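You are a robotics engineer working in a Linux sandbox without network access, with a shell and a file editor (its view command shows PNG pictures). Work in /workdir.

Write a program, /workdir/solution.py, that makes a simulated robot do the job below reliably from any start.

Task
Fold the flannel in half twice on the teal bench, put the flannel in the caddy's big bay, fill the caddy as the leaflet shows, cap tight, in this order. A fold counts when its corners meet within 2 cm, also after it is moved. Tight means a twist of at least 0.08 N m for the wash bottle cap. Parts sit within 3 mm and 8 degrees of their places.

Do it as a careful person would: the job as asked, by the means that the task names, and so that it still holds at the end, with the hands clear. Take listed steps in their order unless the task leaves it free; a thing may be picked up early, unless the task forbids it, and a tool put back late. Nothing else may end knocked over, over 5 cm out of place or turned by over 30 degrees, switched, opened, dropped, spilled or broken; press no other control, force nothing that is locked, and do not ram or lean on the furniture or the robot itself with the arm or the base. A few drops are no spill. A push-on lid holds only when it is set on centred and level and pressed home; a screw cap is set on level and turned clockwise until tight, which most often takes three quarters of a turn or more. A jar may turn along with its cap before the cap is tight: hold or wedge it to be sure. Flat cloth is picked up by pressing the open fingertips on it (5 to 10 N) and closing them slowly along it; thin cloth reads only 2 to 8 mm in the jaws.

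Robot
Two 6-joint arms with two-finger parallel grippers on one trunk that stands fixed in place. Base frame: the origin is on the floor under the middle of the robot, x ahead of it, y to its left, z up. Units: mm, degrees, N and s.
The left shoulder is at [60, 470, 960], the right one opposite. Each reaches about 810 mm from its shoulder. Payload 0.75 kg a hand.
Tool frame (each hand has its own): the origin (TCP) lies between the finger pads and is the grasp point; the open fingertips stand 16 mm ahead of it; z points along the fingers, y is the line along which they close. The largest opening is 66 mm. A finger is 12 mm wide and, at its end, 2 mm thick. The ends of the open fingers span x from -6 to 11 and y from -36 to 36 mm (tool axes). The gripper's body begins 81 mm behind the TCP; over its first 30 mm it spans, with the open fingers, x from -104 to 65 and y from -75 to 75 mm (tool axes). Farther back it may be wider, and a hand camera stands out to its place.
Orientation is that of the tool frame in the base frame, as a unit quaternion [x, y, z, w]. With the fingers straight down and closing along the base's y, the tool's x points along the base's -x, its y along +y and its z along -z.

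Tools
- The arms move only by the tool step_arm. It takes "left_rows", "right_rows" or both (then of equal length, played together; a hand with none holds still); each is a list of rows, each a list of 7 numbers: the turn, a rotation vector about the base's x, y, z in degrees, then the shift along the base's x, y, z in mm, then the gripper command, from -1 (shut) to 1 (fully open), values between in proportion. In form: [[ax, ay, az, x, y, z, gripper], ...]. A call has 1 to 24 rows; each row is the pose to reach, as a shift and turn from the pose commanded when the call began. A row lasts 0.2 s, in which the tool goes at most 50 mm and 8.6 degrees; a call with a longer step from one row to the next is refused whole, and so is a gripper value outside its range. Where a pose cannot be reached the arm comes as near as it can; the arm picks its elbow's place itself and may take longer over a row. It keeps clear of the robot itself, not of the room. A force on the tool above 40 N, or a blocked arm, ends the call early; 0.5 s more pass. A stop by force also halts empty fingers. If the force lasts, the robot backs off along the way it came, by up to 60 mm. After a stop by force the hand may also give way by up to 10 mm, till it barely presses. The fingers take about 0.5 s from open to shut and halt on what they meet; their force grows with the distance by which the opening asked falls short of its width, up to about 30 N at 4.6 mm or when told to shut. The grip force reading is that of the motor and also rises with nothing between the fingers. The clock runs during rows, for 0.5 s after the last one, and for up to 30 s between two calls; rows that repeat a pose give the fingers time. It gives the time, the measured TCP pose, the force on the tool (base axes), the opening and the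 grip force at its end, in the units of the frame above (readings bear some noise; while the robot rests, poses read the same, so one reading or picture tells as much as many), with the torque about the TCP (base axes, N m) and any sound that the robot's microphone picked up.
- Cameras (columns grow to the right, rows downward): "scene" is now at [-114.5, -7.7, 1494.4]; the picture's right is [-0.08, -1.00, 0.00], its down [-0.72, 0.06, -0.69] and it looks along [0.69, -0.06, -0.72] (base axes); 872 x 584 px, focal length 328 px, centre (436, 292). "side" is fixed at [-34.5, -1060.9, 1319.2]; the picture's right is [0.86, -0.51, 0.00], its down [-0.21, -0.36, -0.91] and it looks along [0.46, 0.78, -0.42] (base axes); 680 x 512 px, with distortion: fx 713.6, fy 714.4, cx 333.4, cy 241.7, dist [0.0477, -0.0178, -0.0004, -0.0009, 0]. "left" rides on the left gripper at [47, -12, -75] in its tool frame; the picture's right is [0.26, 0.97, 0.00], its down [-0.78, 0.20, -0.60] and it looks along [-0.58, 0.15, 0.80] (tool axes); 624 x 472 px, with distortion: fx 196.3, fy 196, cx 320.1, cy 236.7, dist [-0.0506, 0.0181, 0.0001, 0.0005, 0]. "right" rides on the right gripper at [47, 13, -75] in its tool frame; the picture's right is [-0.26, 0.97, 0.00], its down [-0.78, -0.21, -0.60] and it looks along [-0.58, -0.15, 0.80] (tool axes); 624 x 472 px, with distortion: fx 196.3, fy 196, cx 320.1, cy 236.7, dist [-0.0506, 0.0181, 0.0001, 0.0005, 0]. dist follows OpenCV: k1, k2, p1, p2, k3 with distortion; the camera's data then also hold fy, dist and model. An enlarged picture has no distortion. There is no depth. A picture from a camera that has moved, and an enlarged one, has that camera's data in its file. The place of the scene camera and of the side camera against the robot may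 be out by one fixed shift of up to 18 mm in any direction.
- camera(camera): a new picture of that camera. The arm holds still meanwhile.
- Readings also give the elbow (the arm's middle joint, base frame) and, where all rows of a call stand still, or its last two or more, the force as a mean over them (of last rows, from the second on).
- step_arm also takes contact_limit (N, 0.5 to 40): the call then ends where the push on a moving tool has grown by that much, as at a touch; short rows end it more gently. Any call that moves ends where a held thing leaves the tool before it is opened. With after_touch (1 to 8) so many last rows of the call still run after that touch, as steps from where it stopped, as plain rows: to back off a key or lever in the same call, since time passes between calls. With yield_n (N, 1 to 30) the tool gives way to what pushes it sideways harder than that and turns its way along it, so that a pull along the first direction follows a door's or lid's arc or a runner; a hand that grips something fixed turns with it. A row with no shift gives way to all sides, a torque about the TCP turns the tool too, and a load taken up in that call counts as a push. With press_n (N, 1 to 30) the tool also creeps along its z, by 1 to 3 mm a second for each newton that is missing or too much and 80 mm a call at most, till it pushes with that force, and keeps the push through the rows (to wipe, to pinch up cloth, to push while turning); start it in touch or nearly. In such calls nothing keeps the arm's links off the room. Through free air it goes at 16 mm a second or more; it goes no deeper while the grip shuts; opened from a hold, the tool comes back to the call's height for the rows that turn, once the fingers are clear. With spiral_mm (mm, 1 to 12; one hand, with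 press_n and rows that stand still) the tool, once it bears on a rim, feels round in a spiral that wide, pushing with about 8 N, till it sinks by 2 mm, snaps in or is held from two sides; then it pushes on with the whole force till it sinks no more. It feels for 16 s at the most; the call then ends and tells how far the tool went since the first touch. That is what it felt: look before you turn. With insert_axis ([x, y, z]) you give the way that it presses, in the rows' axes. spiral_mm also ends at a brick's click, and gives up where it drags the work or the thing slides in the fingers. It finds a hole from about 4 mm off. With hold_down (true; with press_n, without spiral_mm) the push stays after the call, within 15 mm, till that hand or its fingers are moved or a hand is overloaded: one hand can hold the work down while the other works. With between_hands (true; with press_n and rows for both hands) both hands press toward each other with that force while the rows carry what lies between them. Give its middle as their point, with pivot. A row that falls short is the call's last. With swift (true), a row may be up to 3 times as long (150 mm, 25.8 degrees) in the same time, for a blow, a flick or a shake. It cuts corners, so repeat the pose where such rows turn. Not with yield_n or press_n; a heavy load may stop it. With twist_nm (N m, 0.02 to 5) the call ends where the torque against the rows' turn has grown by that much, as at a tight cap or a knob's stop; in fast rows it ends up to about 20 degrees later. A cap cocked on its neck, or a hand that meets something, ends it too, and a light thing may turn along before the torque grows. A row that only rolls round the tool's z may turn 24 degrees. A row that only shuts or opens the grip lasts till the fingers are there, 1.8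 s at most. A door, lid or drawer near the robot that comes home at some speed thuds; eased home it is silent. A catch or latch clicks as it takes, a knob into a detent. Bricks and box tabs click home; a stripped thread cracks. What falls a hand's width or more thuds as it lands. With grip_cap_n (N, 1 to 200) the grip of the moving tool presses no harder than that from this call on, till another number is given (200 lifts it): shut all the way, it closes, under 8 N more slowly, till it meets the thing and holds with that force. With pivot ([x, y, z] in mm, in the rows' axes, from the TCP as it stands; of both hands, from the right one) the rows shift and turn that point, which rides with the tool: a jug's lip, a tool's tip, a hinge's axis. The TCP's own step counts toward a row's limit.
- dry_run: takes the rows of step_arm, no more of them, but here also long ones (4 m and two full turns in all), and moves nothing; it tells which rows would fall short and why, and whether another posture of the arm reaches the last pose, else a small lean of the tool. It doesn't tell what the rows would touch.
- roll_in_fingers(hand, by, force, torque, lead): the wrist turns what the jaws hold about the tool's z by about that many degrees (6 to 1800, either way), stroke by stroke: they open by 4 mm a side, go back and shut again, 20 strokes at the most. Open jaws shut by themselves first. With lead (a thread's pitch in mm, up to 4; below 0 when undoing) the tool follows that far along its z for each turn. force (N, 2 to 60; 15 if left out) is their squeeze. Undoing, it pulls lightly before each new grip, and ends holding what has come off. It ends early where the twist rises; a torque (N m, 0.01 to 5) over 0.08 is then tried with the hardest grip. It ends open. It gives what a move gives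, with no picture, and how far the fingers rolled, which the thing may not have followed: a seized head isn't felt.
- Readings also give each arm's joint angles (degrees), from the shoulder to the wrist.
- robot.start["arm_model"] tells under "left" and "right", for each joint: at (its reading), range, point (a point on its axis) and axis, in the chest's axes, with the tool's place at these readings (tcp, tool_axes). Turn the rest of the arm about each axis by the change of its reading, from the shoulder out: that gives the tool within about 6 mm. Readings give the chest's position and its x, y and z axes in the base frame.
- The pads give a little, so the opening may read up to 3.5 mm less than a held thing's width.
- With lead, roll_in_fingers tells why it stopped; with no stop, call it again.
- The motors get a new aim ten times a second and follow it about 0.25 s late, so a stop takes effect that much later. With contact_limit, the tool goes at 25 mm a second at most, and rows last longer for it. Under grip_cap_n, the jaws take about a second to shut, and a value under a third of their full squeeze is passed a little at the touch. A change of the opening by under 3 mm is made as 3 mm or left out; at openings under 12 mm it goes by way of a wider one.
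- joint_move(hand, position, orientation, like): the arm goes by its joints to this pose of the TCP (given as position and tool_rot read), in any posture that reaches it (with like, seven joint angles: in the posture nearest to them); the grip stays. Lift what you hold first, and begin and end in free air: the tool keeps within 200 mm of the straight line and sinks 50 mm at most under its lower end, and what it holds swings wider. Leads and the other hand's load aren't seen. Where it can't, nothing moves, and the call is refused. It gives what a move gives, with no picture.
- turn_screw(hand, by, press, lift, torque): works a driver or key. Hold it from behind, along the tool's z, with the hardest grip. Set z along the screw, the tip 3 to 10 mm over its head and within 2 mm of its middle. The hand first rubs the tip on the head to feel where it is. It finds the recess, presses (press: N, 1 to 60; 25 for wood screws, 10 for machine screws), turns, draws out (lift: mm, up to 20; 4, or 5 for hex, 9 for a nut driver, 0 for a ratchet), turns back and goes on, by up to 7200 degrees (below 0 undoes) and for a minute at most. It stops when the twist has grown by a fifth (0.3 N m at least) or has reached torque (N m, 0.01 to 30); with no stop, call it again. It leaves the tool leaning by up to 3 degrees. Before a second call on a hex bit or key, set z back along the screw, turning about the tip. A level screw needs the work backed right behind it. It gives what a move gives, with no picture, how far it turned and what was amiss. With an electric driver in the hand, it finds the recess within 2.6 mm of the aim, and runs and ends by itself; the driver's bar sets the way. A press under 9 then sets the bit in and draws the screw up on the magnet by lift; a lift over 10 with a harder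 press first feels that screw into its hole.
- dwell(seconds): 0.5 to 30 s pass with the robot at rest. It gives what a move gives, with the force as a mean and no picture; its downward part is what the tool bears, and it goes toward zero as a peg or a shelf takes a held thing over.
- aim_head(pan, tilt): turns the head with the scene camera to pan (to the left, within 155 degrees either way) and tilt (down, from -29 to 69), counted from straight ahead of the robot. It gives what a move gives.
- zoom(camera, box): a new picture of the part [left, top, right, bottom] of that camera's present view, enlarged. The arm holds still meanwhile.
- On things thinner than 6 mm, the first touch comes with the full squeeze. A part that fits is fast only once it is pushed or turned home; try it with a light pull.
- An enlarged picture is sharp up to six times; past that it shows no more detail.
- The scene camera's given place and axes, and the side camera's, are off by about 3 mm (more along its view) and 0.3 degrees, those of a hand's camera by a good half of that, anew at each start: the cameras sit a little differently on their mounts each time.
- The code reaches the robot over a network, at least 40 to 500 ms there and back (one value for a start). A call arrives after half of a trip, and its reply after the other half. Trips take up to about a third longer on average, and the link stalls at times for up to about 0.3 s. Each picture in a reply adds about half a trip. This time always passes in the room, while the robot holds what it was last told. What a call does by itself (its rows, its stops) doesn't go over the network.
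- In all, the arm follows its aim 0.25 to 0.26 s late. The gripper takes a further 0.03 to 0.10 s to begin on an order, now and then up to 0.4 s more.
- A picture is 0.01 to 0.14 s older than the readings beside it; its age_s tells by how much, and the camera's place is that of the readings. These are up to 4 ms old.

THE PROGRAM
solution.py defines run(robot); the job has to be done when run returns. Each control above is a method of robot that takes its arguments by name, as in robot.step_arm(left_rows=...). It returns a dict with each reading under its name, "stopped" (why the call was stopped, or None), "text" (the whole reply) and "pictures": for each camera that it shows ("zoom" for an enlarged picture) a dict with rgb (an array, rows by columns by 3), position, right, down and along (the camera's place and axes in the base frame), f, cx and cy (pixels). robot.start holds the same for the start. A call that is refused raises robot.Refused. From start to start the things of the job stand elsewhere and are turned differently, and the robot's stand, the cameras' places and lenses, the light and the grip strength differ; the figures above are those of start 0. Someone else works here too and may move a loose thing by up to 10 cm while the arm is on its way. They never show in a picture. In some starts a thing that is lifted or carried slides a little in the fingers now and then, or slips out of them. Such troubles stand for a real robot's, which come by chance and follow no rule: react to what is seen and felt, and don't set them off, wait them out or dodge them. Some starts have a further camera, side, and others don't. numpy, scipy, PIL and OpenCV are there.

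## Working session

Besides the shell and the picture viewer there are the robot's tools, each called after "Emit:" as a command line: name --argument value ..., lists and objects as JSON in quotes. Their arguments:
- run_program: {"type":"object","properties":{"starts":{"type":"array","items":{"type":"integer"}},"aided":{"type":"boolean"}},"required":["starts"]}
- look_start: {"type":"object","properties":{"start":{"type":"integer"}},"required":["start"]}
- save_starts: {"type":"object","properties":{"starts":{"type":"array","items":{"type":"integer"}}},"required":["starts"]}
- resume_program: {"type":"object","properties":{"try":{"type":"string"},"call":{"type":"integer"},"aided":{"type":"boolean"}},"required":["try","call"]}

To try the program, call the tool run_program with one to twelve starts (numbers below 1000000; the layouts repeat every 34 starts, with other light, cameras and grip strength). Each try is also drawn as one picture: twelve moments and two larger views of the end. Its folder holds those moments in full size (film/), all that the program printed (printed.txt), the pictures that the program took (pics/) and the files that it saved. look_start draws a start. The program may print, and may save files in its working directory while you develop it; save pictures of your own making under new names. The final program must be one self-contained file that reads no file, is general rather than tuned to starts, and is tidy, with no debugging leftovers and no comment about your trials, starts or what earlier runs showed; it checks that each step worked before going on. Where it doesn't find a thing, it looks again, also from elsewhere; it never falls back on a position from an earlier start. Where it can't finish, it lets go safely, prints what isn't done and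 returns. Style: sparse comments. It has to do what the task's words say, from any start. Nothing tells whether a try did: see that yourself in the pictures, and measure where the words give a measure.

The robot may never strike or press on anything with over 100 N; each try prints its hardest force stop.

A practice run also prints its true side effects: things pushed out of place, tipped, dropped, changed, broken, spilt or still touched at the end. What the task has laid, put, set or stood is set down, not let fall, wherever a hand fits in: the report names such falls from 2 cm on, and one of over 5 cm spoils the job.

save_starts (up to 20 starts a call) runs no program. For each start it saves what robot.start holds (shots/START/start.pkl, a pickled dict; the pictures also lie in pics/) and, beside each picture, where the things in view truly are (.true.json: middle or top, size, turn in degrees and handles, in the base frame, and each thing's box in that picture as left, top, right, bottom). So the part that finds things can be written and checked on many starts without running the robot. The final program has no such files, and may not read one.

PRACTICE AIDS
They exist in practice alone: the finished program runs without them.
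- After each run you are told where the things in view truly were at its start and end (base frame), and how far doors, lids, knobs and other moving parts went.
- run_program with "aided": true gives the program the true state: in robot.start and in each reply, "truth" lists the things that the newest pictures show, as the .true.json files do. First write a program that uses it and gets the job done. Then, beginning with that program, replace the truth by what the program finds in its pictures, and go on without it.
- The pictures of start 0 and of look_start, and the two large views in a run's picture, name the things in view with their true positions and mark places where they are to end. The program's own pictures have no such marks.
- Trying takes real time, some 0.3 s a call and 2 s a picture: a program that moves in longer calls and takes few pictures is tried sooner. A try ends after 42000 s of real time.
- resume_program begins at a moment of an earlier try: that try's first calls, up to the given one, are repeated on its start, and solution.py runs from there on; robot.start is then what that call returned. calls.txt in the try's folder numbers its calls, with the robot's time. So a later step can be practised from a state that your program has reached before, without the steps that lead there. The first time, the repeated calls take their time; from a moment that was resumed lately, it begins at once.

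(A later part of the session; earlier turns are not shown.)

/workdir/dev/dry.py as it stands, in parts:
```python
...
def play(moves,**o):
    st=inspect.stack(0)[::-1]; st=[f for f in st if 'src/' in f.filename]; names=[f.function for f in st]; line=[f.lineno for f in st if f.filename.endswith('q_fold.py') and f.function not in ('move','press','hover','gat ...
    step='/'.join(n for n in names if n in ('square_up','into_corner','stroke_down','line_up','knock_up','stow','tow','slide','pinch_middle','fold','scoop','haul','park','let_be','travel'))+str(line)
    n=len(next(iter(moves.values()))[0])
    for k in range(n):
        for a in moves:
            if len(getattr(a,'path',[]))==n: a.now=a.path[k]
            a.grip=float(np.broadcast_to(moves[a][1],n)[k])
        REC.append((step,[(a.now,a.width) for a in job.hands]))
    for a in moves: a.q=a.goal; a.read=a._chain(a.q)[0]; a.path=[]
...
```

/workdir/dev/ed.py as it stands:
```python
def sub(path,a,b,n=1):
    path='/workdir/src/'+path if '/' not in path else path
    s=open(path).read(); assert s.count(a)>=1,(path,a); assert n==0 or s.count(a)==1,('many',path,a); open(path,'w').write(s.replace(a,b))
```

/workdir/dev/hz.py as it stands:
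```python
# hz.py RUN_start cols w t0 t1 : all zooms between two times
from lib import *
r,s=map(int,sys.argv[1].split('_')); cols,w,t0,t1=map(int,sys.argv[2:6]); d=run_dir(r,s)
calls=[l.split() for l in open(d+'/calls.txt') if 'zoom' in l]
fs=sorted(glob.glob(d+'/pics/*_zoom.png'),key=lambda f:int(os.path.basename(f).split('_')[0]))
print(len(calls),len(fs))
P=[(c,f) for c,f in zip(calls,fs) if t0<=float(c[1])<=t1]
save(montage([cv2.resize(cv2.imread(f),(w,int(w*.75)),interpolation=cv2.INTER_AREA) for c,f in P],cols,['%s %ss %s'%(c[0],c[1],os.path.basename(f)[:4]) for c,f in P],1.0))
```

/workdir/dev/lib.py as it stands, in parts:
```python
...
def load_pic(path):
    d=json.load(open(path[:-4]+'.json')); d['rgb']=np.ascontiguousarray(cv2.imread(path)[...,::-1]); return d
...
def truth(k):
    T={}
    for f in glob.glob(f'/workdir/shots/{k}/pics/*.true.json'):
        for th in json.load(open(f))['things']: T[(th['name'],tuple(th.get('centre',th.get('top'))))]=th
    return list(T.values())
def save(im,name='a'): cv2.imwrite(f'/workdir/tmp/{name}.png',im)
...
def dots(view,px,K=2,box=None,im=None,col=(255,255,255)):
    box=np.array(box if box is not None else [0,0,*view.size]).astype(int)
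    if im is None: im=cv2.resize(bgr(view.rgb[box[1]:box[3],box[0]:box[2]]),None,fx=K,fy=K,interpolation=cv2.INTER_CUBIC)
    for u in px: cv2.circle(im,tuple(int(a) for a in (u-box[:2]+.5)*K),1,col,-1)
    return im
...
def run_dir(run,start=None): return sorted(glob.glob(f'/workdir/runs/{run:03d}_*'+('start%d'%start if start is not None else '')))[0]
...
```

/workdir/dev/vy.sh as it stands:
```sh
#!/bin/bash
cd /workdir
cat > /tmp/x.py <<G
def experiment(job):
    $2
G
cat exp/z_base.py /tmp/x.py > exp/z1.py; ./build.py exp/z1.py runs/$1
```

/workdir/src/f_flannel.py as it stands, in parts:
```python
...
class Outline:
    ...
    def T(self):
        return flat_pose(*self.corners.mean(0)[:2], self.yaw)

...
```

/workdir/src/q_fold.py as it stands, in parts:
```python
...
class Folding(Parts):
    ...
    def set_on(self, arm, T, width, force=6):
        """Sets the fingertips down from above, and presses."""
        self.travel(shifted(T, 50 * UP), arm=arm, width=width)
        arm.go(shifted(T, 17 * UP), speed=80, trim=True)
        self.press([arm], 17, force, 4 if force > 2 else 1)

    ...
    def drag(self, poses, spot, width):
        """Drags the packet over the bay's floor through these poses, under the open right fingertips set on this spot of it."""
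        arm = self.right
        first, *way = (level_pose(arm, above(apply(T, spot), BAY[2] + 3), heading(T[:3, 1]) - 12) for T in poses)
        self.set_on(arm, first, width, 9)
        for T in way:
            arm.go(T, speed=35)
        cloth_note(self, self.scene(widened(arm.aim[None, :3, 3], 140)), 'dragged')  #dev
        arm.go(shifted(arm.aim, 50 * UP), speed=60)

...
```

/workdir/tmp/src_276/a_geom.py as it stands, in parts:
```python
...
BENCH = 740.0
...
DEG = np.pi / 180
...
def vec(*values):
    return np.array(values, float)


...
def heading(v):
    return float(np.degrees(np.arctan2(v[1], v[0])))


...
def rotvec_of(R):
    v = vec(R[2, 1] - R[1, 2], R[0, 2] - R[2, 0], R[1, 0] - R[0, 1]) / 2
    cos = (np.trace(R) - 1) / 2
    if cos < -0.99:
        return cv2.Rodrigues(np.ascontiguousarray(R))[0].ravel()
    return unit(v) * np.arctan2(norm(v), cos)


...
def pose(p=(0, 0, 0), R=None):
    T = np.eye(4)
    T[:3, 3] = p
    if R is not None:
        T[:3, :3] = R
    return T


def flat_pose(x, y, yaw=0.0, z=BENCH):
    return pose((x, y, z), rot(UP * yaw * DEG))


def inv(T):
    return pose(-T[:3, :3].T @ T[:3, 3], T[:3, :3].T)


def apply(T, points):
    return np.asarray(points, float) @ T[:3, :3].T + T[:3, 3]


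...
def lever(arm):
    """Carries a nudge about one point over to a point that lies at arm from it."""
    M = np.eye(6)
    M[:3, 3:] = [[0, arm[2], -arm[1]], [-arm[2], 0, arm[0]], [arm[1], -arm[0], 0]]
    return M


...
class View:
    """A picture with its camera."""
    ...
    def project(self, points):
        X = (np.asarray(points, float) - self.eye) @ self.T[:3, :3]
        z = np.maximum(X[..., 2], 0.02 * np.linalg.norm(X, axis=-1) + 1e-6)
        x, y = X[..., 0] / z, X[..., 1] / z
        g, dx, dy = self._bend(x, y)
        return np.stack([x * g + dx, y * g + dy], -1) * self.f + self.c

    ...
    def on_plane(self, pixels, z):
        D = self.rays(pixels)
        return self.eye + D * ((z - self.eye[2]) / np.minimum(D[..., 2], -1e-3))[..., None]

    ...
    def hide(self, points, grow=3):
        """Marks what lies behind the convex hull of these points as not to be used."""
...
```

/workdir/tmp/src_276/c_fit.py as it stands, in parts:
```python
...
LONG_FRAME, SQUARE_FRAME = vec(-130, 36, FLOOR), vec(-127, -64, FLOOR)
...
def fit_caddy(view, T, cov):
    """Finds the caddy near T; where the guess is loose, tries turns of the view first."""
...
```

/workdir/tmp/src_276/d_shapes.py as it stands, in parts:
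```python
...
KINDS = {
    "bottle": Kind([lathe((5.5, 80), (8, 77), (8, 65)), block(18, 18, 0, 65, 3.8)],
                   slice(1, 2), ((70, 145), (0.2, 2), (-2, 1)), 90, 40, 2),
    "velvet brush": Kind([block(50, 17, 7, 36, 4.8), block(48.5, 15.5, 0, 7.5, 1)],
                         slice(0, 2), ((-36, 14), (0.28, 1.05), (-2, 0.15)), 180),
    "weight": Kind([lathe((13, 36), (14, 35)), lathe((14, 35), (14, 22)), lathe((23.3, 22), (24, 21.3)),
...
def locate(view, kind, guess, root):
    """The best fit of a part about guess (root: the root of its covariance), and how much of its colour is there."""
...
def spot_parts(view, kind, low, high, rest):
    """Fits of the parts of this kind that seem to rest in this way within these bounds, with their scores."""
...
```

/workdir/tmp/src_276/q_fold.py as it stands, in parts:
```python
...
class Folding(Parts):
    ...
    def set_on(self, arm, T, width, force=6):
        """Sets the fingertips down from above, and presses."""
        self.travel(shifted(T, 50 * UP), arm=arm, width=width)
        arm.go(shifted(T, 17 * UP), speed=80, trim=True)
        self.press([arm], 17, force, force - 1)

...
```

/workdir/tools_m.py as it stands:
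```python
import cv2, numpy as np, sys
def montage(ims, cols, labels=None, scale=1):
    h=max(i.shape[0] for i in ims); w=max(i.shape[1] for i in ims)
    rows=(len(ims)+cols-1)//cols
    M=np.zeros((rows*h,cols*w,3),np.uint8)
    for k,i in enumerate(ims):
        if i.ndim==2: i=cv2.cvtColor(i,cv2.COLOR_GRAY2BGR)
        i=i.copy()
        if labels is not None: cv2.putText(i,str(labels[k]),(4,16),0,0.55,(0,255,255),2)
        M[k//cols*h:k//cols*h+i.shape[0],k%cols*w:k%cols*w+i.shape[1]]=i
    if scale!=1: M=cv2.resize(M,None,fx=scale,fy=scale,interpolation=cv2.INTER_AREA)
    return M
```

View /workdir/tmp/a.png

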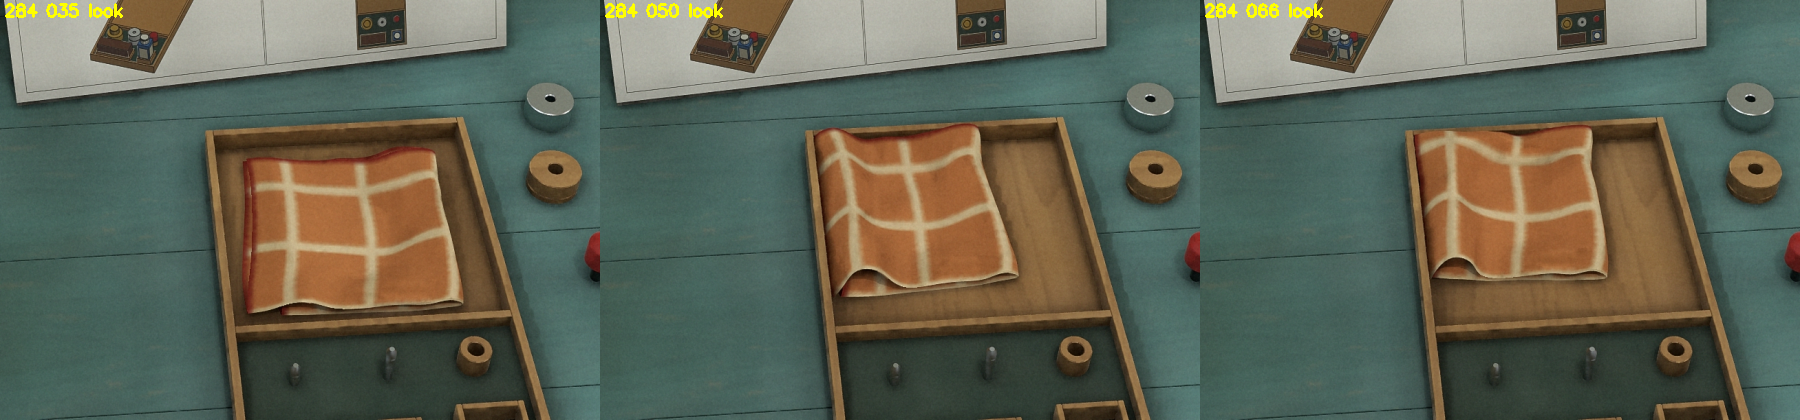

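```bash
cd /workdir/runs && python3 - <<'E'
import glob,re
for f in sorted(glob.glob('2*/notes.txt')):
    L=open(f).read().split('\n')
    for i,l in enumerate(L):
        if 'CHECKPOINT inside' in l:
            pr=[];res=None;tr=''
            for m in L[i+1:i+40]:
                if 'press' in m and res is None: pr+=re.findall(r"'([\d.-]+ push [\d.]+ f [\d.-]+)'",m)
                if '] packet' in m and res is None: res=m.split('packet')[1][:62]
                if 'TRUE packet' in m: tr=m.split('max')[-1]; break
            print(f.split('/')[0].replace('start',''),pr[0] if pr else '','->',pr[-1].split('push')[1] if len(pr)>1 else '',res.replace('.0','') if res else '',tr)
E
```

```text
206_1042 10.8 push 6.0 f 6.6 ->  2.0 f 2.6  [[-54, 91], [-41, -25], [100, -36], [97, 97]]  25
206_1042 11.1 push 6.0 f 5.3 ->  2.0 f 0.8  [[-44, 98], [-42, -22], [101, -37], [101, 92]  17
206_1042 10.8 push 6.0 f 7.6 ->  2.0 f -3.9  [[-49, 96], [-38, -24], [101, -37], [100, 96]  18
206_1042 10.6 push 6.0 f 5.6 ->  2.0 f -3.5  [[-48, 97], [-39, -24], [102, -39], [101, 92]  14
210_1042 10.8 push 6.0 f 6.2 ->  2.0 f 1.2  [[-52, 94], [-33, -24], [101, -38], [112, 96]  26
212_2040 11.1 push 6.0 f 7.6 ->  2.0 f 2.4  [[-58, 90], [-42, -38], [102, -32], [93, 97]]  5
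212_2041 10.4 push 6.0 f 3.8 ->  2.0 f 0.9  [[-60, 97], [-45, -34], [98, -50], [92, 96]]   6
212_2041 10.7 push 6.0 f 2.4 ->  2.0 f 2.7  [[-60, 96], [-47, -33], [100, -43], [89, 96]]  8
212_2041 10.6 push 6.0 f 3.3 ->  2.0 f 2.7  [[-64, 95], [-44, -21], [97, -36], [91, 97]]   11
212_2042 10.3 push 6.0 f 5.2 ->  2.0 f 3.6  [[-55, 93], [-42, -18], [102, -48], [118, 84]  28
212_2042 10.4 push 6.0 f 4.4 ->  2.0 f 3.0  [[-49, 80], [-35, -32], [114, -57], [130, 66]  40
212_2042 10.6 push 6.0 f 4.8 ->  2.0 f 4.7  [[-47, 96], [-36, -17], [112, -50], [127, 73]  39
212_2042 10.5 push 6.0 f 4.2 ->  2.0 f 2.7  [[-53, 93], [-37, -16], [112, -48], [90, 96]]  51
212_2042 10.5 push 6.0 f 5.7 ->  2.0 f 4.7  [[-52, 96], [-39, -12], [105, -45], [106, 84]  52
212_2042 10.4 push 6.0 f 6.3 ->  2.0 f 3.9  [[-50, 96], [-37, -15], [109, -50], [105, 79]  58
212_2042 10.7 push 6.0 f 4.4 ->  2.0 f 2.2  [[-52, 94], [-37, -7], [112, -42], [102, 95]]  65
212_2043 10.4 push 6.0 f 1.4 ->  2.0 f 3.1  [[-64, 93], [-37, -33], [106, -35], [82, 97]]  27
212_2045 10.4 push 6.0 f 3.8 ->  2.0 f 3.4  [[-69, 95], [-39, -21], [92, -47], [90, 96]]   26
212_2045 9.2 push 6.0 f 3.5 ->  2.0 f 3.2  [[-57, 96], [-30, -12], [100, -38], [104, 83]  16
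212_2045 10.0 push 6.0 f 3.1 ->  2.0 f 3.3  [[-59, 95], [-37, -11], [101, -42], [102, 80]  20
212_2045 9.1 push 6.0 f 5.2 ->  2.0 f 3.7  [[-57, 96], [-43, -10], [93, -43], [104, 78]]  17
212_2045 10.0 push 6.0 f 2.9 ->  2.0 f 3.6  [[-61, 95], [-41, -11], [101, -41], [103, 83]  16
212_2047 10.5 push 6.0 f 5.5 ->  2.0 f 1.4  [[-60, 96], [-50, -37], [94, -50], [87, 96]]   10
212_2047 10.4 push 6.0 f 2.9 ->  2.0 f 1.7  [[-67, 96], [-50, -41], [95, -43], [92, 81]]   17
212_2047 10.0 push 6.0 f 7.8 ->  2.0 f 1.6  [[-62, 95], [-42, -32], [102, -30], [94, 93]]  10
212_2048 10.1 push 6.0 f 3.5 ->  2.0 f 0.2  [[-46, 96], [-46, -32], [100, -45], [98, 95]]  14
212_2048 9.7 push 6.0 f 2.4 ->  2.0 f 1.4  [[-48, 95], [-51, -34], [100, -53], [94, 92]]  11
212_2048 9.5 push 6.0 f 4.6 ->  2.0 f 0.7  [[-52, 95], [-48, -40], [101, -58], [91, 95]]  10
212_2048 10.0 push 6.0 f 3.1 ->  2.0 f 1.3  [[-50, 95], [-46, -39], [102, -54], [96, 95]]  10
212_2048 9.6 push 6.0 f 6.0 ->  2.0 f 1.7  [[-51, 95], [-49, -37], [100, -46], [96, 95]]  13
212_2054 11.4 push 6.0 f 3.9 ->  2.0 f 5.0  [[-53, 95], [-36, -20], [99, -35], [101, 91]]  14
212_2057 11.0 push 6.0 f 6.5 ->  2.0 f 4.8  [[-54, 90], [-53, -21], [97, -49], [96, 96]]   14
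212_2057 10.8 push 6.0 f 5.3 ->  2.0 f 1.9  [[-52, 93], [-51, -20], [100, -46], [101, 95]  16
212_2057 11.2 push 6.0 f 4.7 ->  2.0 f 3.7  [[-53, 97], [-46, -23], [101, -45], [101, 94]  16
212_2060 9.3 push 6.0 f 3.9 ->  2.0 f 3.6  [[-56, 92], [-38, -33], [96, -45], [101, 96]]  8
212_2060 9.1 push 6.0 f 1.7 ->  2.0 f 3.8  [[-51, 96], [-43, -25], [92, -48], [96, 95]]   5
212_2060 9.0 push 6.0 f 2.8 ->  2.0 f 2.1  [[-50, 94], [-39, -15], [95, -39], [97, 96]]   8
212_2065 9.7 push 6.0 f 4.1 ->  2.0 f 0.8  [[-55, 91], [-43, -25], [100, -37], [92, 96]]  4
212_2065 9.3 push 6.0 f 7.5 ->  2.0 f 2.2  [[-47, 96], [-47, -20], [95, -42], [94, 94]]   6
212_2065 9.5 push 6.0 f 5.2 ->  2.0 f 2.8  [[-51, 95], [-44, -25], [98, -41], [92, 96]]   6
212_2067 9.5 push 6.0 f 4.8 ->  2.0 f 2.2  [[-57, 95], [-47, -32], [97, -32], [88, 96]]   13
230_2043 9.9 push 6.0 f 5.0 ->   [[-68, 92], [-37, -25], [102, -29], [101, 97]  14
251_1084 10.1 push 6.0 f 5.5 ->   [[-64, 90], [-34, -25], [101, -32], [118, 92]  28
269_1087 10.2 push 6.0 f 4.5 ->  10.1 f 6.1  [[-67, 94], [-43, -29], [101, -34], [100, 98]  10
269_1087 9.8 push 6.0 f 3.2 ->  8.8 f 5.4  [[-47, 98], [-42, -15], [100, -21], [113, 93]  8
271_1042 9.5 push 6.0 f 2.8 ->  10.5 f 5.5  [[-66, 93], [-84, -48], [102, -22], [102, 99]  156
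271_1042 9.7 push 6.0 f 6.0 ->   [[-50, 96], [-70, -35], [118, -5], [103, 98]]  144
272_1042 10.7 push 6.0 f 3.7 ->  11.6 f 4.9  [[-54, 95], [-35, -18], [108, -33], [109, 100  24
272_1042 10.5 push 6.0 f 4.6 ->  7.4 f 5.6  [[-52, 96], [-44, -13], [102, -34], [104, 109  23
272_1042 10.7 push 6.0 f 6.2 ->   [[-55, 95], [-39, -20], [106, -36], [106, 107  25
272_1042 10.7 push 6.0 f 4.0 ->  8.0 f 5.8  [[-53, 96], [-38, -25], [102, -39], [105, 104  24
273_1087 9.8 push 6.0 f 3.4 ->  11.6 f 5.7  [[-48, 96], [-46, -18], [100, -31], [101, 97]  23
275_1083 10.4 push 6.0 f 1.8 ->  11.5 f 5.1  [[-27, 110], [-36, -19], [95, -31], [119, 109  33
275_1083 10.4 push 6.0 f 2.8 ->  9.2 f 5.0  [[-53, 96], [-38, -24], [94, -21], [109, 90]]  22
275_1083 10.0 push 6.0 f 3.6 ->  8.4 f 5.8  [[-52, 92], [-39, -25], [92, -30], [102, 96]]  22
275_1083 10.5 push 6.0 f 1.8 ->  13.8 f 6.6  [[-47, 94], [-40, -23], [97, -31], [95, 97]]   17
275_1083 9.8 push 6.0 f 3.9 ->  8.1 f 6.1  [[-45, 97], [-38, -37], [99, -39], [102, 93]]  18
275_1083 10.2 push 6.0 f 3.2 ->  8.8 f 5.1  [[-24, 96], [-16, -32], [84, -34], [122, 96]]  11
275_1083 11.6 push 6.0 f 0.6 ->  13.5 f 6.1  [[-48, 96], [-50, -17], [91, -31], [96, 102]]  12
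275_1083 9.8 push 6.0 f 3.6 ->  10.9 f 6.9  [[-44, 97], [-44, -21], [96, -30], [99, 105]]  7
275_1083 10.4 push 6.0 f 1.0 ->  11.0 f 5.4  [[-37, 96], [-38, -32], [102, -42], [108, 96]  7
275_1083 10.2 push 6.0 f 3.6 ->  12.8 f 7.6  [[-44, 96], [-45, -25], [97, -34], [99, 102]]  7
275_1083 10.6 push 6.0 f 1.0 ->  13.6 f 6.0  [[-38, 97], [-38, -25], [102, -29], [100, 104  7
275_1083 10.5 push 6.0 f 1.9 ->  10.1 f 6.6  [[-47, 96], [-37, -34], [102, -26], [89, 109]  9
275_1083 9.8 push 6.0 f 2.7 ->  13.7 f 5.1  [[-43, 95], [-34, -26], [103, -20], [89, 112]  5
275_1083 10.2 push 6.0 f 2.8 ->  9.2 f 5.8  [[-48, 95], [-38, -31], [101, -24], [87, 110]  7
275_1083 10.1 push 6.0 f 2.1 ->  14.2 f 5.8  [[-36, 101], [-33, -27], [103, -19], [92, 111  6
275_1083 10.4 push 6.0 f 1.4 ->  15.5 f 6.1  [[-33, 107], [-40, -29], [95, -35], [88, 107]  9
275_1083 10.6 push 6.0 f 1.5 ->  15.6 f 4.9  [[-35, 107], [-47, -18], [96, -31], [117, 78]  7
275_1083 10.2 push 6.0 f 2.7 ->  9.3 f 7.3  [[-39, 107], [-50, -19], [93, -27], [116, 80]  10
275_1083 10.1 push 6.0 f 3.3 ->  10.0 f 5.7  [[-40, 96], [-42, -24], [101, -31], [91, 105]  9
275_1083 10.2 push 6.0 f 2.0 ->  10.0 f 6.5  [[-33, 97], [-36, -39], [69, -37], [107, 96]]  11
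275_1083 10.1 push 6.0 f 2.7 ->  13.2 f 6.6  [[-43, 96], [-34, -28], [103, -20], [83, 111]  9
275_1083 10.5 push 6.0 f 0.8 ->  14.0 f 5.5  [[-45, 96], [-39, -34], [102, -27], [83, 109]  9
275_1083 9.7 push 6.0 f 3.2 ->  14.2 f 6.6  [[-41, 101], [-40, -26], [102, -18], [116, 81  7
275_1083 10.3 push 6.0 f 2.4 ->  13.2 f 6.5  [[-43, 100], [-42, -30], [102, -23], [80, 111  7
275_1083 10.6 push 6.0 f 2.4 ->  9.6 f 6.1  [[-34, 102], [-45, -28], [67, -29], [92, 107]  9
```

```bash
cd /workdir/dev && cat > /tmp/e.py <<'E'
from ed import sub
sub('q_fold.py', '''heading(T[:3, 1]) - 12) for T in poses)''', '''heading(T[:3, 1]) - 12, 14) for T in poses)''')
E
python3 - < /tmp/e.py; cd ..; dev/vy.sh 280_start1096/ck_cal.pkl 'revive(job); peeking(job); job.o = job.packet(); knock(job)'
```

```text
resume at call 31
2537 lines
```

Emit:
resume_program --try "276_start1096" --call 221 --aided true

```text
start 1096: the program ran to its end; ended at 615 s after 20 calls; force stops 0; side effects: none; picture: runs/285_start1096/film.png
truly, at the start (base frame, mm): flannel middle [473.0, 139.0, 741.0], its own corners [[279.0, 246.0, 741.0], [364.0, -44.0, 741.0], [657.0, 36.0, 741.0], [572.0, 326.0, 743.0]], 100% lying open; teal bench top [620.0, -20.0, 740.0], turned -90.0 degrees; caddy's big bay top [551.0, -170.0, 748.0], turned -90.0 degrees; velvet record brush middle [380.0, -457.0, 758.0], turned 79.0 degrees; record wash bottle middle [300.0, -397.0, 780.0], turned 140.0 degrees; record weight middle [536.0, -434.0, 758.0], turned -77.0 degrees; spindle adapter middle [678.0, -541.0, 749.0], turned 123.0 degrees; spindle adapter middle [672.0, -350.0, 749.0], turned 26.0 degrees; stylus brush middle [502.0, -345.0, 760.0], turned 83.0 degrees; wash bottle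 cap middle [505.0, -545.0, 749.0], turned -125.0 degrees; record care caddy middle [485.0, -170.0, 761.0], turned -90.0 degrees; brush stand middle [595.0, -335.0, 749.0], turned -180.0 degrees
truly, at the end (base frame, mm): flannel middle [578.0, -133.0, 757.0], its own corners [[642.0, -74.0, 749.0], [643.0, -74.0, 753.0], [643.0, -74.0, 750.0], [643.0, -77.0, 750.0]], 23% lying open; teal bench top [620.0, -20.0, 740.0], turned -90.0 degrees; caddy's big bay top [552.0, -170.0, 748.0], turned -90.0 degrees; velvet record brush middle [380.0, -457.0, 758.0], turned 79.0 degrees; record wash bottle middle [300.0, -397.0, 780.0], turned 140.0 degrees; record weight middle [536.0, -434.0, 758.0], turned -77.0 degrees; spindle adapter middle [678.0, -541.0, 749.0], turned 123.0 degrees; spindle adapter middle [672.0, -350.0, 749.0], turned 26.0 degrees; stylus brush middle [502.0, -345.0, 760.0], turned 83.0 degrees; wash bottle cap middle [505.0, -545.0, 749.0], turned -125.0 degrees; brush stand middle [595.0, -335.0, 749.0], turned -180.0 degrees; record care caddy middle [485.0, -170.0, 761.0], turned -90.0 degrees
```

```bash
cd /workdir/dev; grep -v -e TRUE -e follow ../runs/285_start1096/notes.txt | cut -c1-190; python3 hz.py 276_1100 6 310 690 900
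```

```text
[34 579s] packet [[-73.0, 87.0], [-71.0, -69.0], [74.0, -76.0], [77.0, 71.0]] [164.72 158.62] -2.30 45.00
[35 579s] PEEK look [[-21, -28, 1], [-22, -41, 2], [-18, -22, 4], [-17, -25, 6]] top 22.00 max 20
[35 579s] creases [169.95 166.02]
[35 579s]   knock 153.14 -170.55 -161.06 short 146.13
[38 589s]   press [('right', '9.2 push 9.0 f 7.3', array([-3.1, -1.8]))]
[50 613s] packet [[-52.0, 90.0], [-37.0, -32.0], [101.0, -37.0], [95.0, 95.0]] [174. 133.] 2.23 45.00
[51 613s] PEEK look [[-2, -1, 1], [-1, -4, 2], [-1, -1, 2], [-1, -1, 5]] top 35.00 max 4
[51 613s] creases [136.05 123.99]
[51 613s] END wall 104.53 cpu 1.39
223 223
```

```bash
cd /workdir/dev && cat > /tmp/e.py <<'E'
from ed import sub
sub('q_fold.py', '''self.set_on(arm, first, width, 9)''', '''self.set_on(arm, first, width, 7)''')
sub('q_fold.py', '''force, 4 if force > 2 else 1)''', '''force, force - 1)''')
E
python3 - < /tmp/e.py; cat hz.py; sed -n 268,284p ../src/p_parts.py; sed -n 320,412p ../runs/276_start1100/calls.txt | awk '{printf "%s:%s%s ", $1, $2, substr($4,1,1)}'
```

```text
# hz.py RUN_start cols w t0 t1 : all zooms between two times
from lib import *
r,s=map(int,sys.argv[1].split('_')); cols,w,t0,t1=map(int,sys.argv[2:6]); d=run_dir(r,s)
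calls=[l.split() for l in open(d+'/calls.txt') if 'zoom' in l]
fs=sorted(glob.glob(d+'/pics/*_zoom.png'),key=lambda f:int(os.path.basename(f).split('_')[0]))
print(len(calls),len(fs))
P=[(c,f) for c,f in zip(calls,fs) if t0<=float(c[1])<=t1]
save(montage([cv2.resize(cv2.imread(f),(w,int(w*.75)),interpolation=cv2.INTER_AREA) for c,f in P],cols,['%s %ss %s'%(c[0],c[1],os.path.basename(f)[:4]) for c,f in P],1.0))

    def insert(self, part, held, hold, seat, top):
        """Brings the held part over its seat, lowers it and lets go once it has gone in; else sets it down."""
        arm = self.right
        cost, target = self.placings(part, held, hold[1], self.caddy @ seat)
        if cost == np.inf or not hold[2] and abs(held[1, 2]) > 0.1:
            return self.set_down(part, held, hold)
        seat = inv(self.caddy) @ target
        over = top - seat[2, 3]
        self.travel(shifted(target, UP * (over + 12)) @ inv(held), apply(held, part.kind.points[::7]), speed=130)
        for _ in range(5):
            view, held = self.held_now(part, held, apply(target, ring(80, 0)))
            caddy = self.caddy_in(view)
            if caddy is None:
                caddy = self.regain_caddy(part, held)
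                self.travel(shifted(caddy @ seat, UP * (over + 12)) @ inv(held), apply(held, part.kind.points[::7]))
            target = caddy @ seat
320:647.0s 321:648.4s 322:648.5z 323:652.7s 324:652.9z 325:654.9s 326:655.0z 327:656.4s 328:657.8s 329:658.9s 330:659.9s 331:662.6s 332:663.9s 333:665.3s 334:666.2j 335:668.5s 336:668.6z 337:673.2s 338:673.4z 339:675.4s 340:675.5z 341:676.9s 342:678.3s 343:679.4s 344:680.4s 345:686.1s 346:687.1s 347:687.3z 348:688.7s 349:689.5s 350:690.4s 351:691.2s 352:692.5s 353:693.3s 354:694.6s 355:696.0s 356:696.1z 357:698.8s 358:698.9z 359:700.7s 360:701.1z 361:702.6s 362:703.4s 363:704.7s 364:705.7s 365:706.8s 366:708.1s 367:708.2z 368:709.6s 369:710.9s 370:711.9s 371:712.0z 372:713.4s 373:714.3s 374:715.2s 375:716.0s 376:716.9s 377:717.7s 378:718.6s 379:719.8s 380:720.9s 381:721.0z 382:722.2s 383:723.0s 384:723.9s 385:724.8s 386:725.6s 387:726.5s 388:727.4s 389:728.6s 390:729.6s 391:729.8z 392:731.0s 393:731.8s 394:732.7s 395:733.5s 396:734.8s 397:735.8s 398:735.9z 399:737.3s 400:738.1s 401:739.0s 402:739.8s 403:740.7s 404:741.5s 405:742.4s 406:743.6s 407:744.7s 408:750.4s 409:751.5s 410:751.6z 411:752.7s 412:753.8s 
```

```bash
cd /workdir/dev && python3 hz.py 276_1100 5 380 648 765
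```

```text
223 223
```

View /workdir/tmp/a.png

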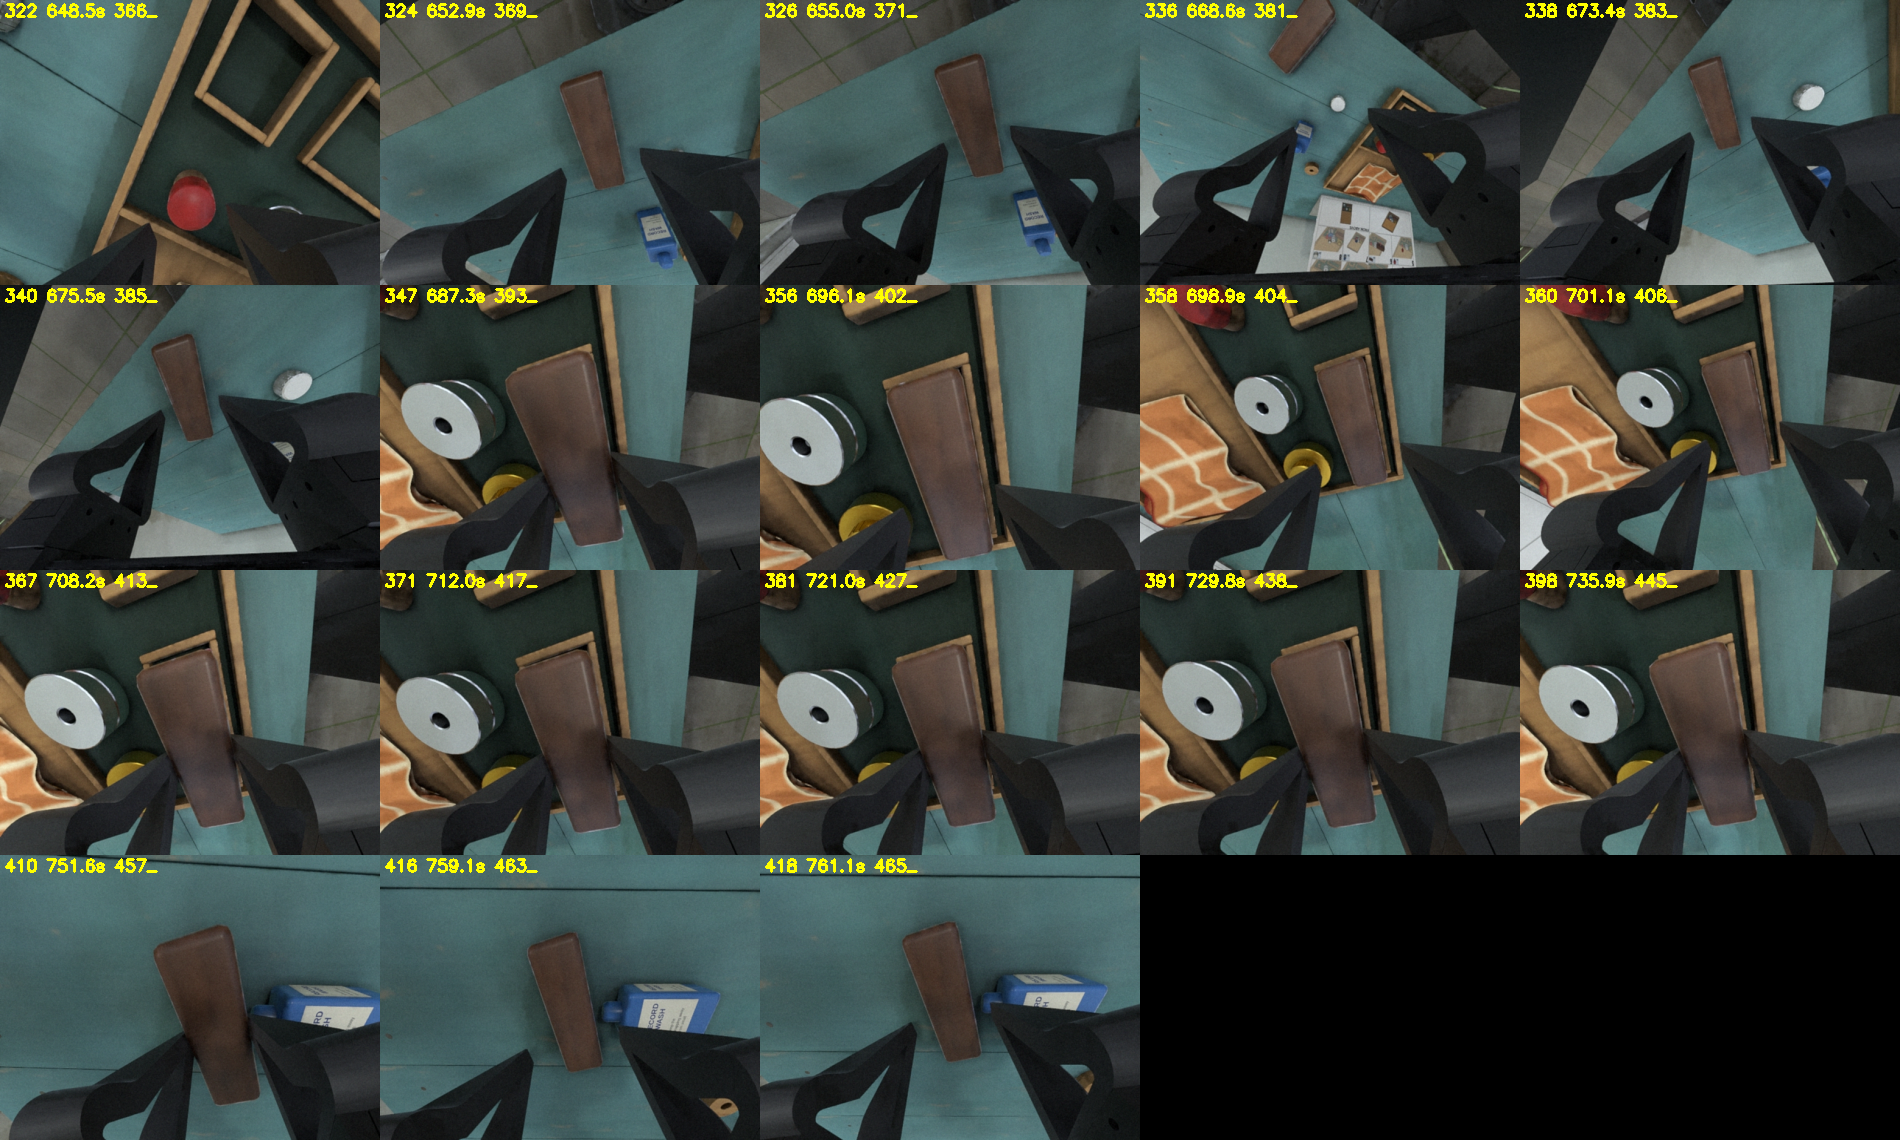

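```bash
cd /workdir/dev && cat > /tmp/t.py <<'E'
from lib import *
for t in truth(12): print(t['name'], t.get('centre'), t.get('yaw'))
print({k:len(v.points) for k,v in KINDS.items()})
d=run_dir(276,1100)
for n in (381,383,385,393,445,457,463):
    f=glob.glob(d+'/pics/%d_zoom.png'%n)[0]; v=View(load_pic(f)); print(n, v.eye, v.T[:3,2])
v=View(load_pic(glob.glob(d+'/pics/381_zoom.png')[0]))
spot=v.on_plane((v.size/2)[None],BENCH)[0]; print(spot)
vb=[t for t in truth(12) if 'velvet' in t['name']][0]['centre']; spot=vec(*vb)
for name,kind in KINDS.items():
    for s,fit in spot_parts(v,kind,spot-150,spot+150,kind.rests[0]): print(name,s,fit.share,fit.T[:3,3])
E
python3 - < /tmp/t.py; grep -n "def clearance" -A12 ../src/*.py | cut -d- -f3-; grep -n "def part_solids" -A12 ../src/*.py | cut -d- -f3-
```

```text
flannel [404.0, 316.0, 741.0] None
teal bench None -90.0
caddy's big bay None -90.0
velvet record brush [287.0, -282.0, 758.0] 177.0
record wash bottle [432.0, -247.0, 780.0] 91.0
record weight [525.0, -363.0, 758.0] 155.0
spindle adapter [508.0, -288.0, 749.0] 152.0
spindle adapter [608.0, -189.0, 749.0] 125.0
stylus brush [255.0, -187.0, 760.0] 74.0
wash bottle cap [344.0, -208.0, 749.0] 55.0
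record care caddy [435.0, -20.0, 761.0] -90.0
brush stand [545.0, -185.0, 749.0] 180.0
{'bottle': 392, 'velvet brush': 496, 'weight': 432, 'stylus brush': 288, 'stand': 192, 'adapter': 240, 'cap': 144}
381 [ 287.4 -254.9  977.2] [ 0.5   0.3  -0.81]
383 [ 251.2 -273.   911.4] [ 0.42 -0.35 -0.84]
385 [ 251.5 -275.4  877. ] [ 0.43 -0.36 -0.83]
393 [295.1 -32.9 883.6] [ 0.09  0.6  -0.79]
445 [299.  -26.4 878.3] [ 0.07  0.54 -0.84]
457 [ 394.9 -377.1  870. ] [ 0.56  0.06 -0.83]
463 [ 391.4 -373.   908.8] [ 0.59  0.04 -0.81]
[ 433.2  -168.35  740.  ]
velvet brush 0.6886526942253113 0.618421052631579 [ 271.92 -288.35  740.17]
cap 0.6834240555763245 0.7692307692307693 [ 336.12 -198.03  739.97]
../src/e_room.py:33:def clearance(poses, points, solids):
    """For each pose of these points, their least distance from the solids."""
    poses = np.asarray(poses)
    moved = np.einsum("nij,pj->npi", poses[:, :3, :3], points) + poses[:, None, :3, 3]
    reach = np.linalg.norm(points, axis=1).max() + 30
    least = np.full(len(poses), 30.0)
    for solid in solids:
        near = solid.distance(poses[:, :3, 3]) < reach
        if near.any():
            least[near] = np.minimum(least[near], solid.distance(moved[near]).min(1))
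    return least


../src/e_room.py:53:def part_solids(kind, T):
    solids = []
    for piece in kind.pieces:
        a, b = piece[:, :2].max(0)
        solids.append(Solid(T, a, b, piece[:, 2].min(), piece[:, 2].max(), a if abs(piece[:, :2]).sum(1).max() < 1.5 * a
                            and abs(a - b) < 1 else 2))
    return solids


PAGE = box_corners((0, -210, 0), (0, 210, 297))


def spot_leaflet(view, caddy):
```

```bash
cd /workdir/dev && cat > /tmp/t.py <<'E'
from lib import *
d=run_dir(276,1100); kind=KINDS['velvet brush']; C=flat_pose(435,-20); seat=pose(LONG_FRAME)@flat_pose(0,0,90,0)
ims=[];names=[]
for n,h in ((393,30),(402,3),(413,30),(417,26),(427,26),(445,26)):
    v=View(load_pic(glob.glob(d+'/pics/%d_zoom.png'%n)[0])); w=copy.copy(v)
    w.hide(apply(C@pose((0,0,h))@seat,kind.points),8)
    M=lever(C[:3,3]-v.eye); fit=fit_caddy(w,C,M@np.diag(vec(8,8,8,3*DEG,3*DEG,3*DEG)**2)@M.T)
    g=fit.T@pose((0,0,h))@seat
    f,s=locate(v,kind,g,np.diag(vec(3,3,4,3*DEG,3*DEG,2*DEG)))
    rel=inv(fit.T@seat)@f.T
    print(n,'caddy %.2f'%fit.share,fit.count,'brush %.2f %.2f'%(s,f.share),rel[:3,3],rotvec_of(rel[:3,:3])/DEG)
    im=dots(v,v.project(apply(f.T,kind.points[::3])),1); ims.append(im); names.append(str(n))
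save(montage(ims,3,names,1.0))
E
python3 - < /tmp/t.py
```

```text
393 caddy 0.27 100 brush 0.74 0.79 [-2.34  3.03 36.17] [-4.14 -4.04 -0.11]
402 caddy 0.50 156 brush 0.50 0.82 [-0.68  0.    6.63] [0.12 1.02 0.17]
413 caddy 0.29 102 brush 0.48 0.50 [-0.64  2.98 32.75] [0.24 0.38 0.1 ]
417 caddy 0.29 98 brush 0.61 0.55 [-1.09 -0.35 13.87] [ 3.61 -2.22 -1.11]
427 caddy 0.25 81 brush 0.66 0.62 [-0.99 -0.39 13.14] [ 4.08 -0.92 -0.55]
445 caddy 0.25 79 brush 0.62 0.62 [-1.63 -2.51 15.08] [0.53 3.28 0.41]
```

View /workdir/tmp/a.png

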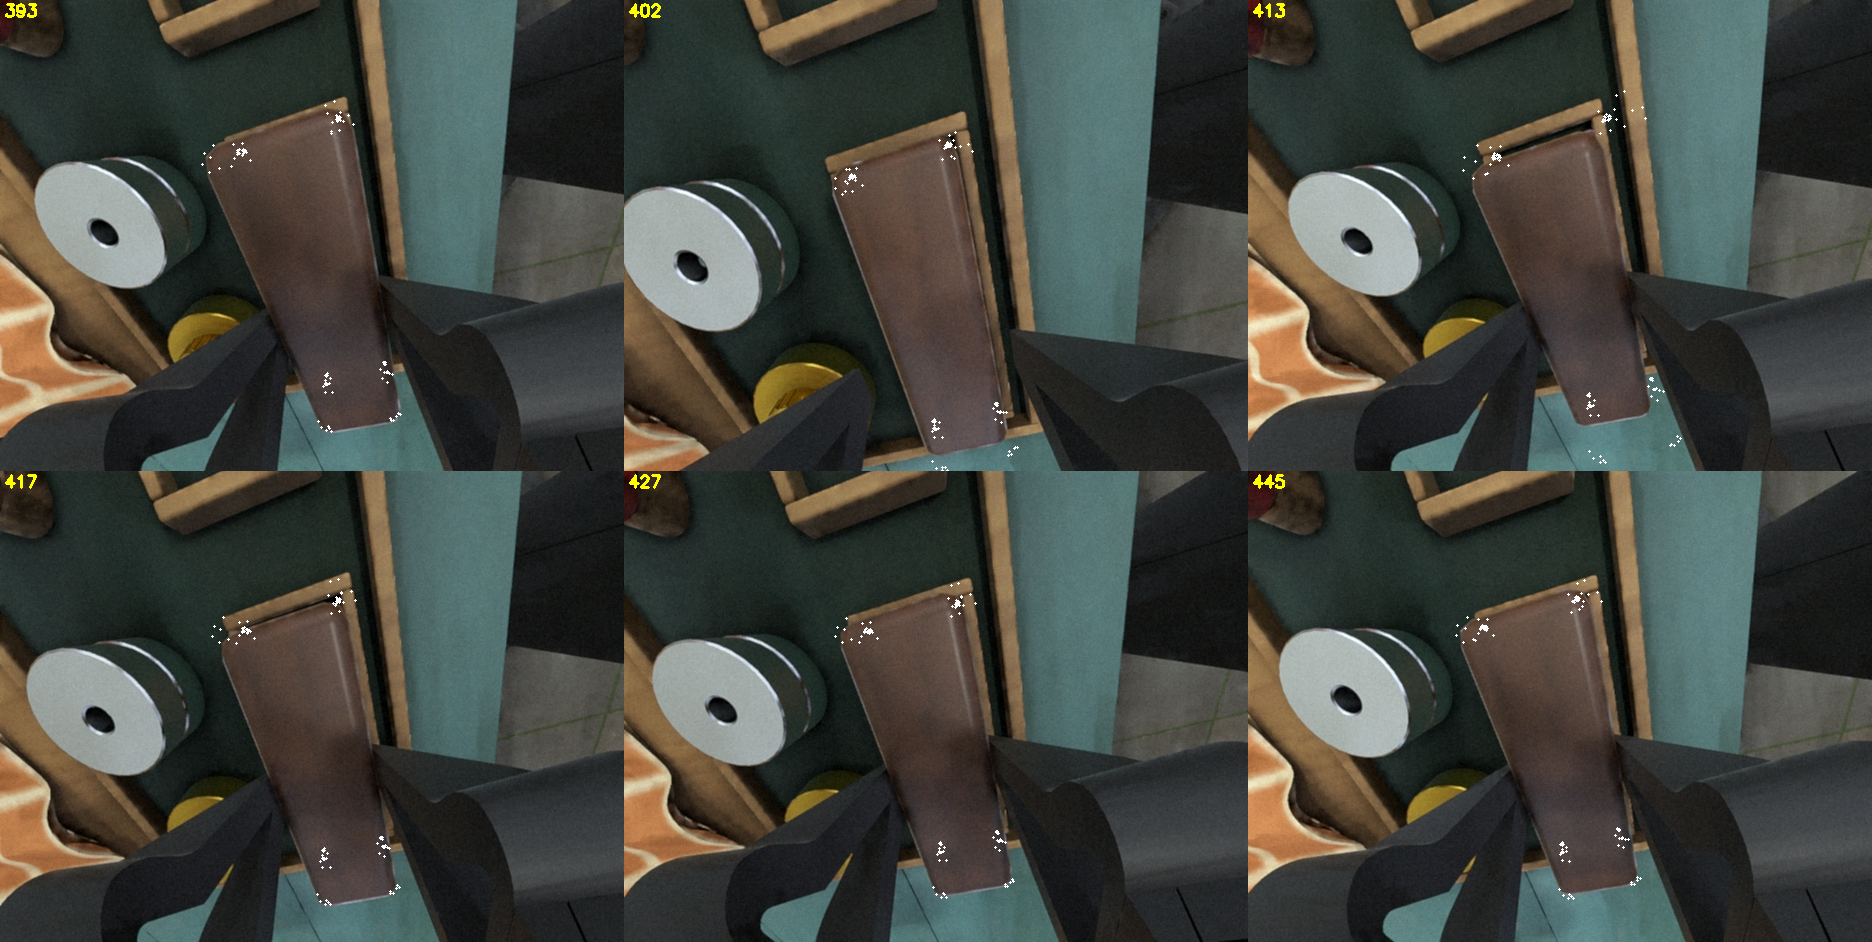

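```bash
cd /workdir/dev && grep -n "def lattice" -A4 ../src/*.py | cut -d- -f3-; grep -n "class Kind" -A14 ../src/d_shapes.py; grep -n "points\[::7\]" ../src/*.py | cut -c1-170
```

```text
../src/e_room.py:3:def lattice(low, high, step):
    axes = [np.linspace(a, b, int((b - a) / step + 1.6)) for a, b in zip(low, high)]
    return np.stack(np.meshgrid(*axes), -1).reshape(-1, 3)


17:class Kind:
18-    """pieces: convex, top first. skin: those that bear its colour. colour: the bounds of its hue, strength and
19-    brightness (see tones). turn: after how many degrees it looks the same, 0 if round. label: a gap in the colour.
20-    rests: on how many of its foot, side and head it may come to rest."""
21-
22-    def __init__(self, pieces, skin, colour, turn=0, label=0, rests=1):
23-        self.pieces, self.skin, self.colour = pieces, np.concatenate(pieces[skin]), colour
24-        self.turn, self.label = turn, label
25-        self.points = np.concatenate(pieces)
26-        self.half, self.height = self.points[:, :2].max(0), self.points[:, 2].max()
27-        self.box = box_corners(np.r_[-self.half, 0], np.r_[self.half, self.height])
28-        self.middle = UP * (self.skin[:, 2].min() + self.skin[:, 2].max()) / 2
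29-        self.on_side = pose(UP * self.half[1], rot((0, np.pi / 2, 0))) @ pose(-self.middle)
30-        self.rests = [np.eye(4), self.on_side, pose(UP * self.height, END_FOR_END)][:rests]
31-
../src/p_parts.py:277:        self.travel(shifted(target, UP * (over + 12)) @ inv(held), apply(held, part.kind.points[::7]), speed=130)
../src/p_parts.py:283:                self.travel(shifted(caddy @ seat, UP * (over + 12)) @ inv(held), apply(held, part.kind.points[::7]))
../src/p_parts.py:327:        self.travel(shifted(target, 20 * UP) @ inv(held), apply(held, kind.points[::7]), speed=130)
```

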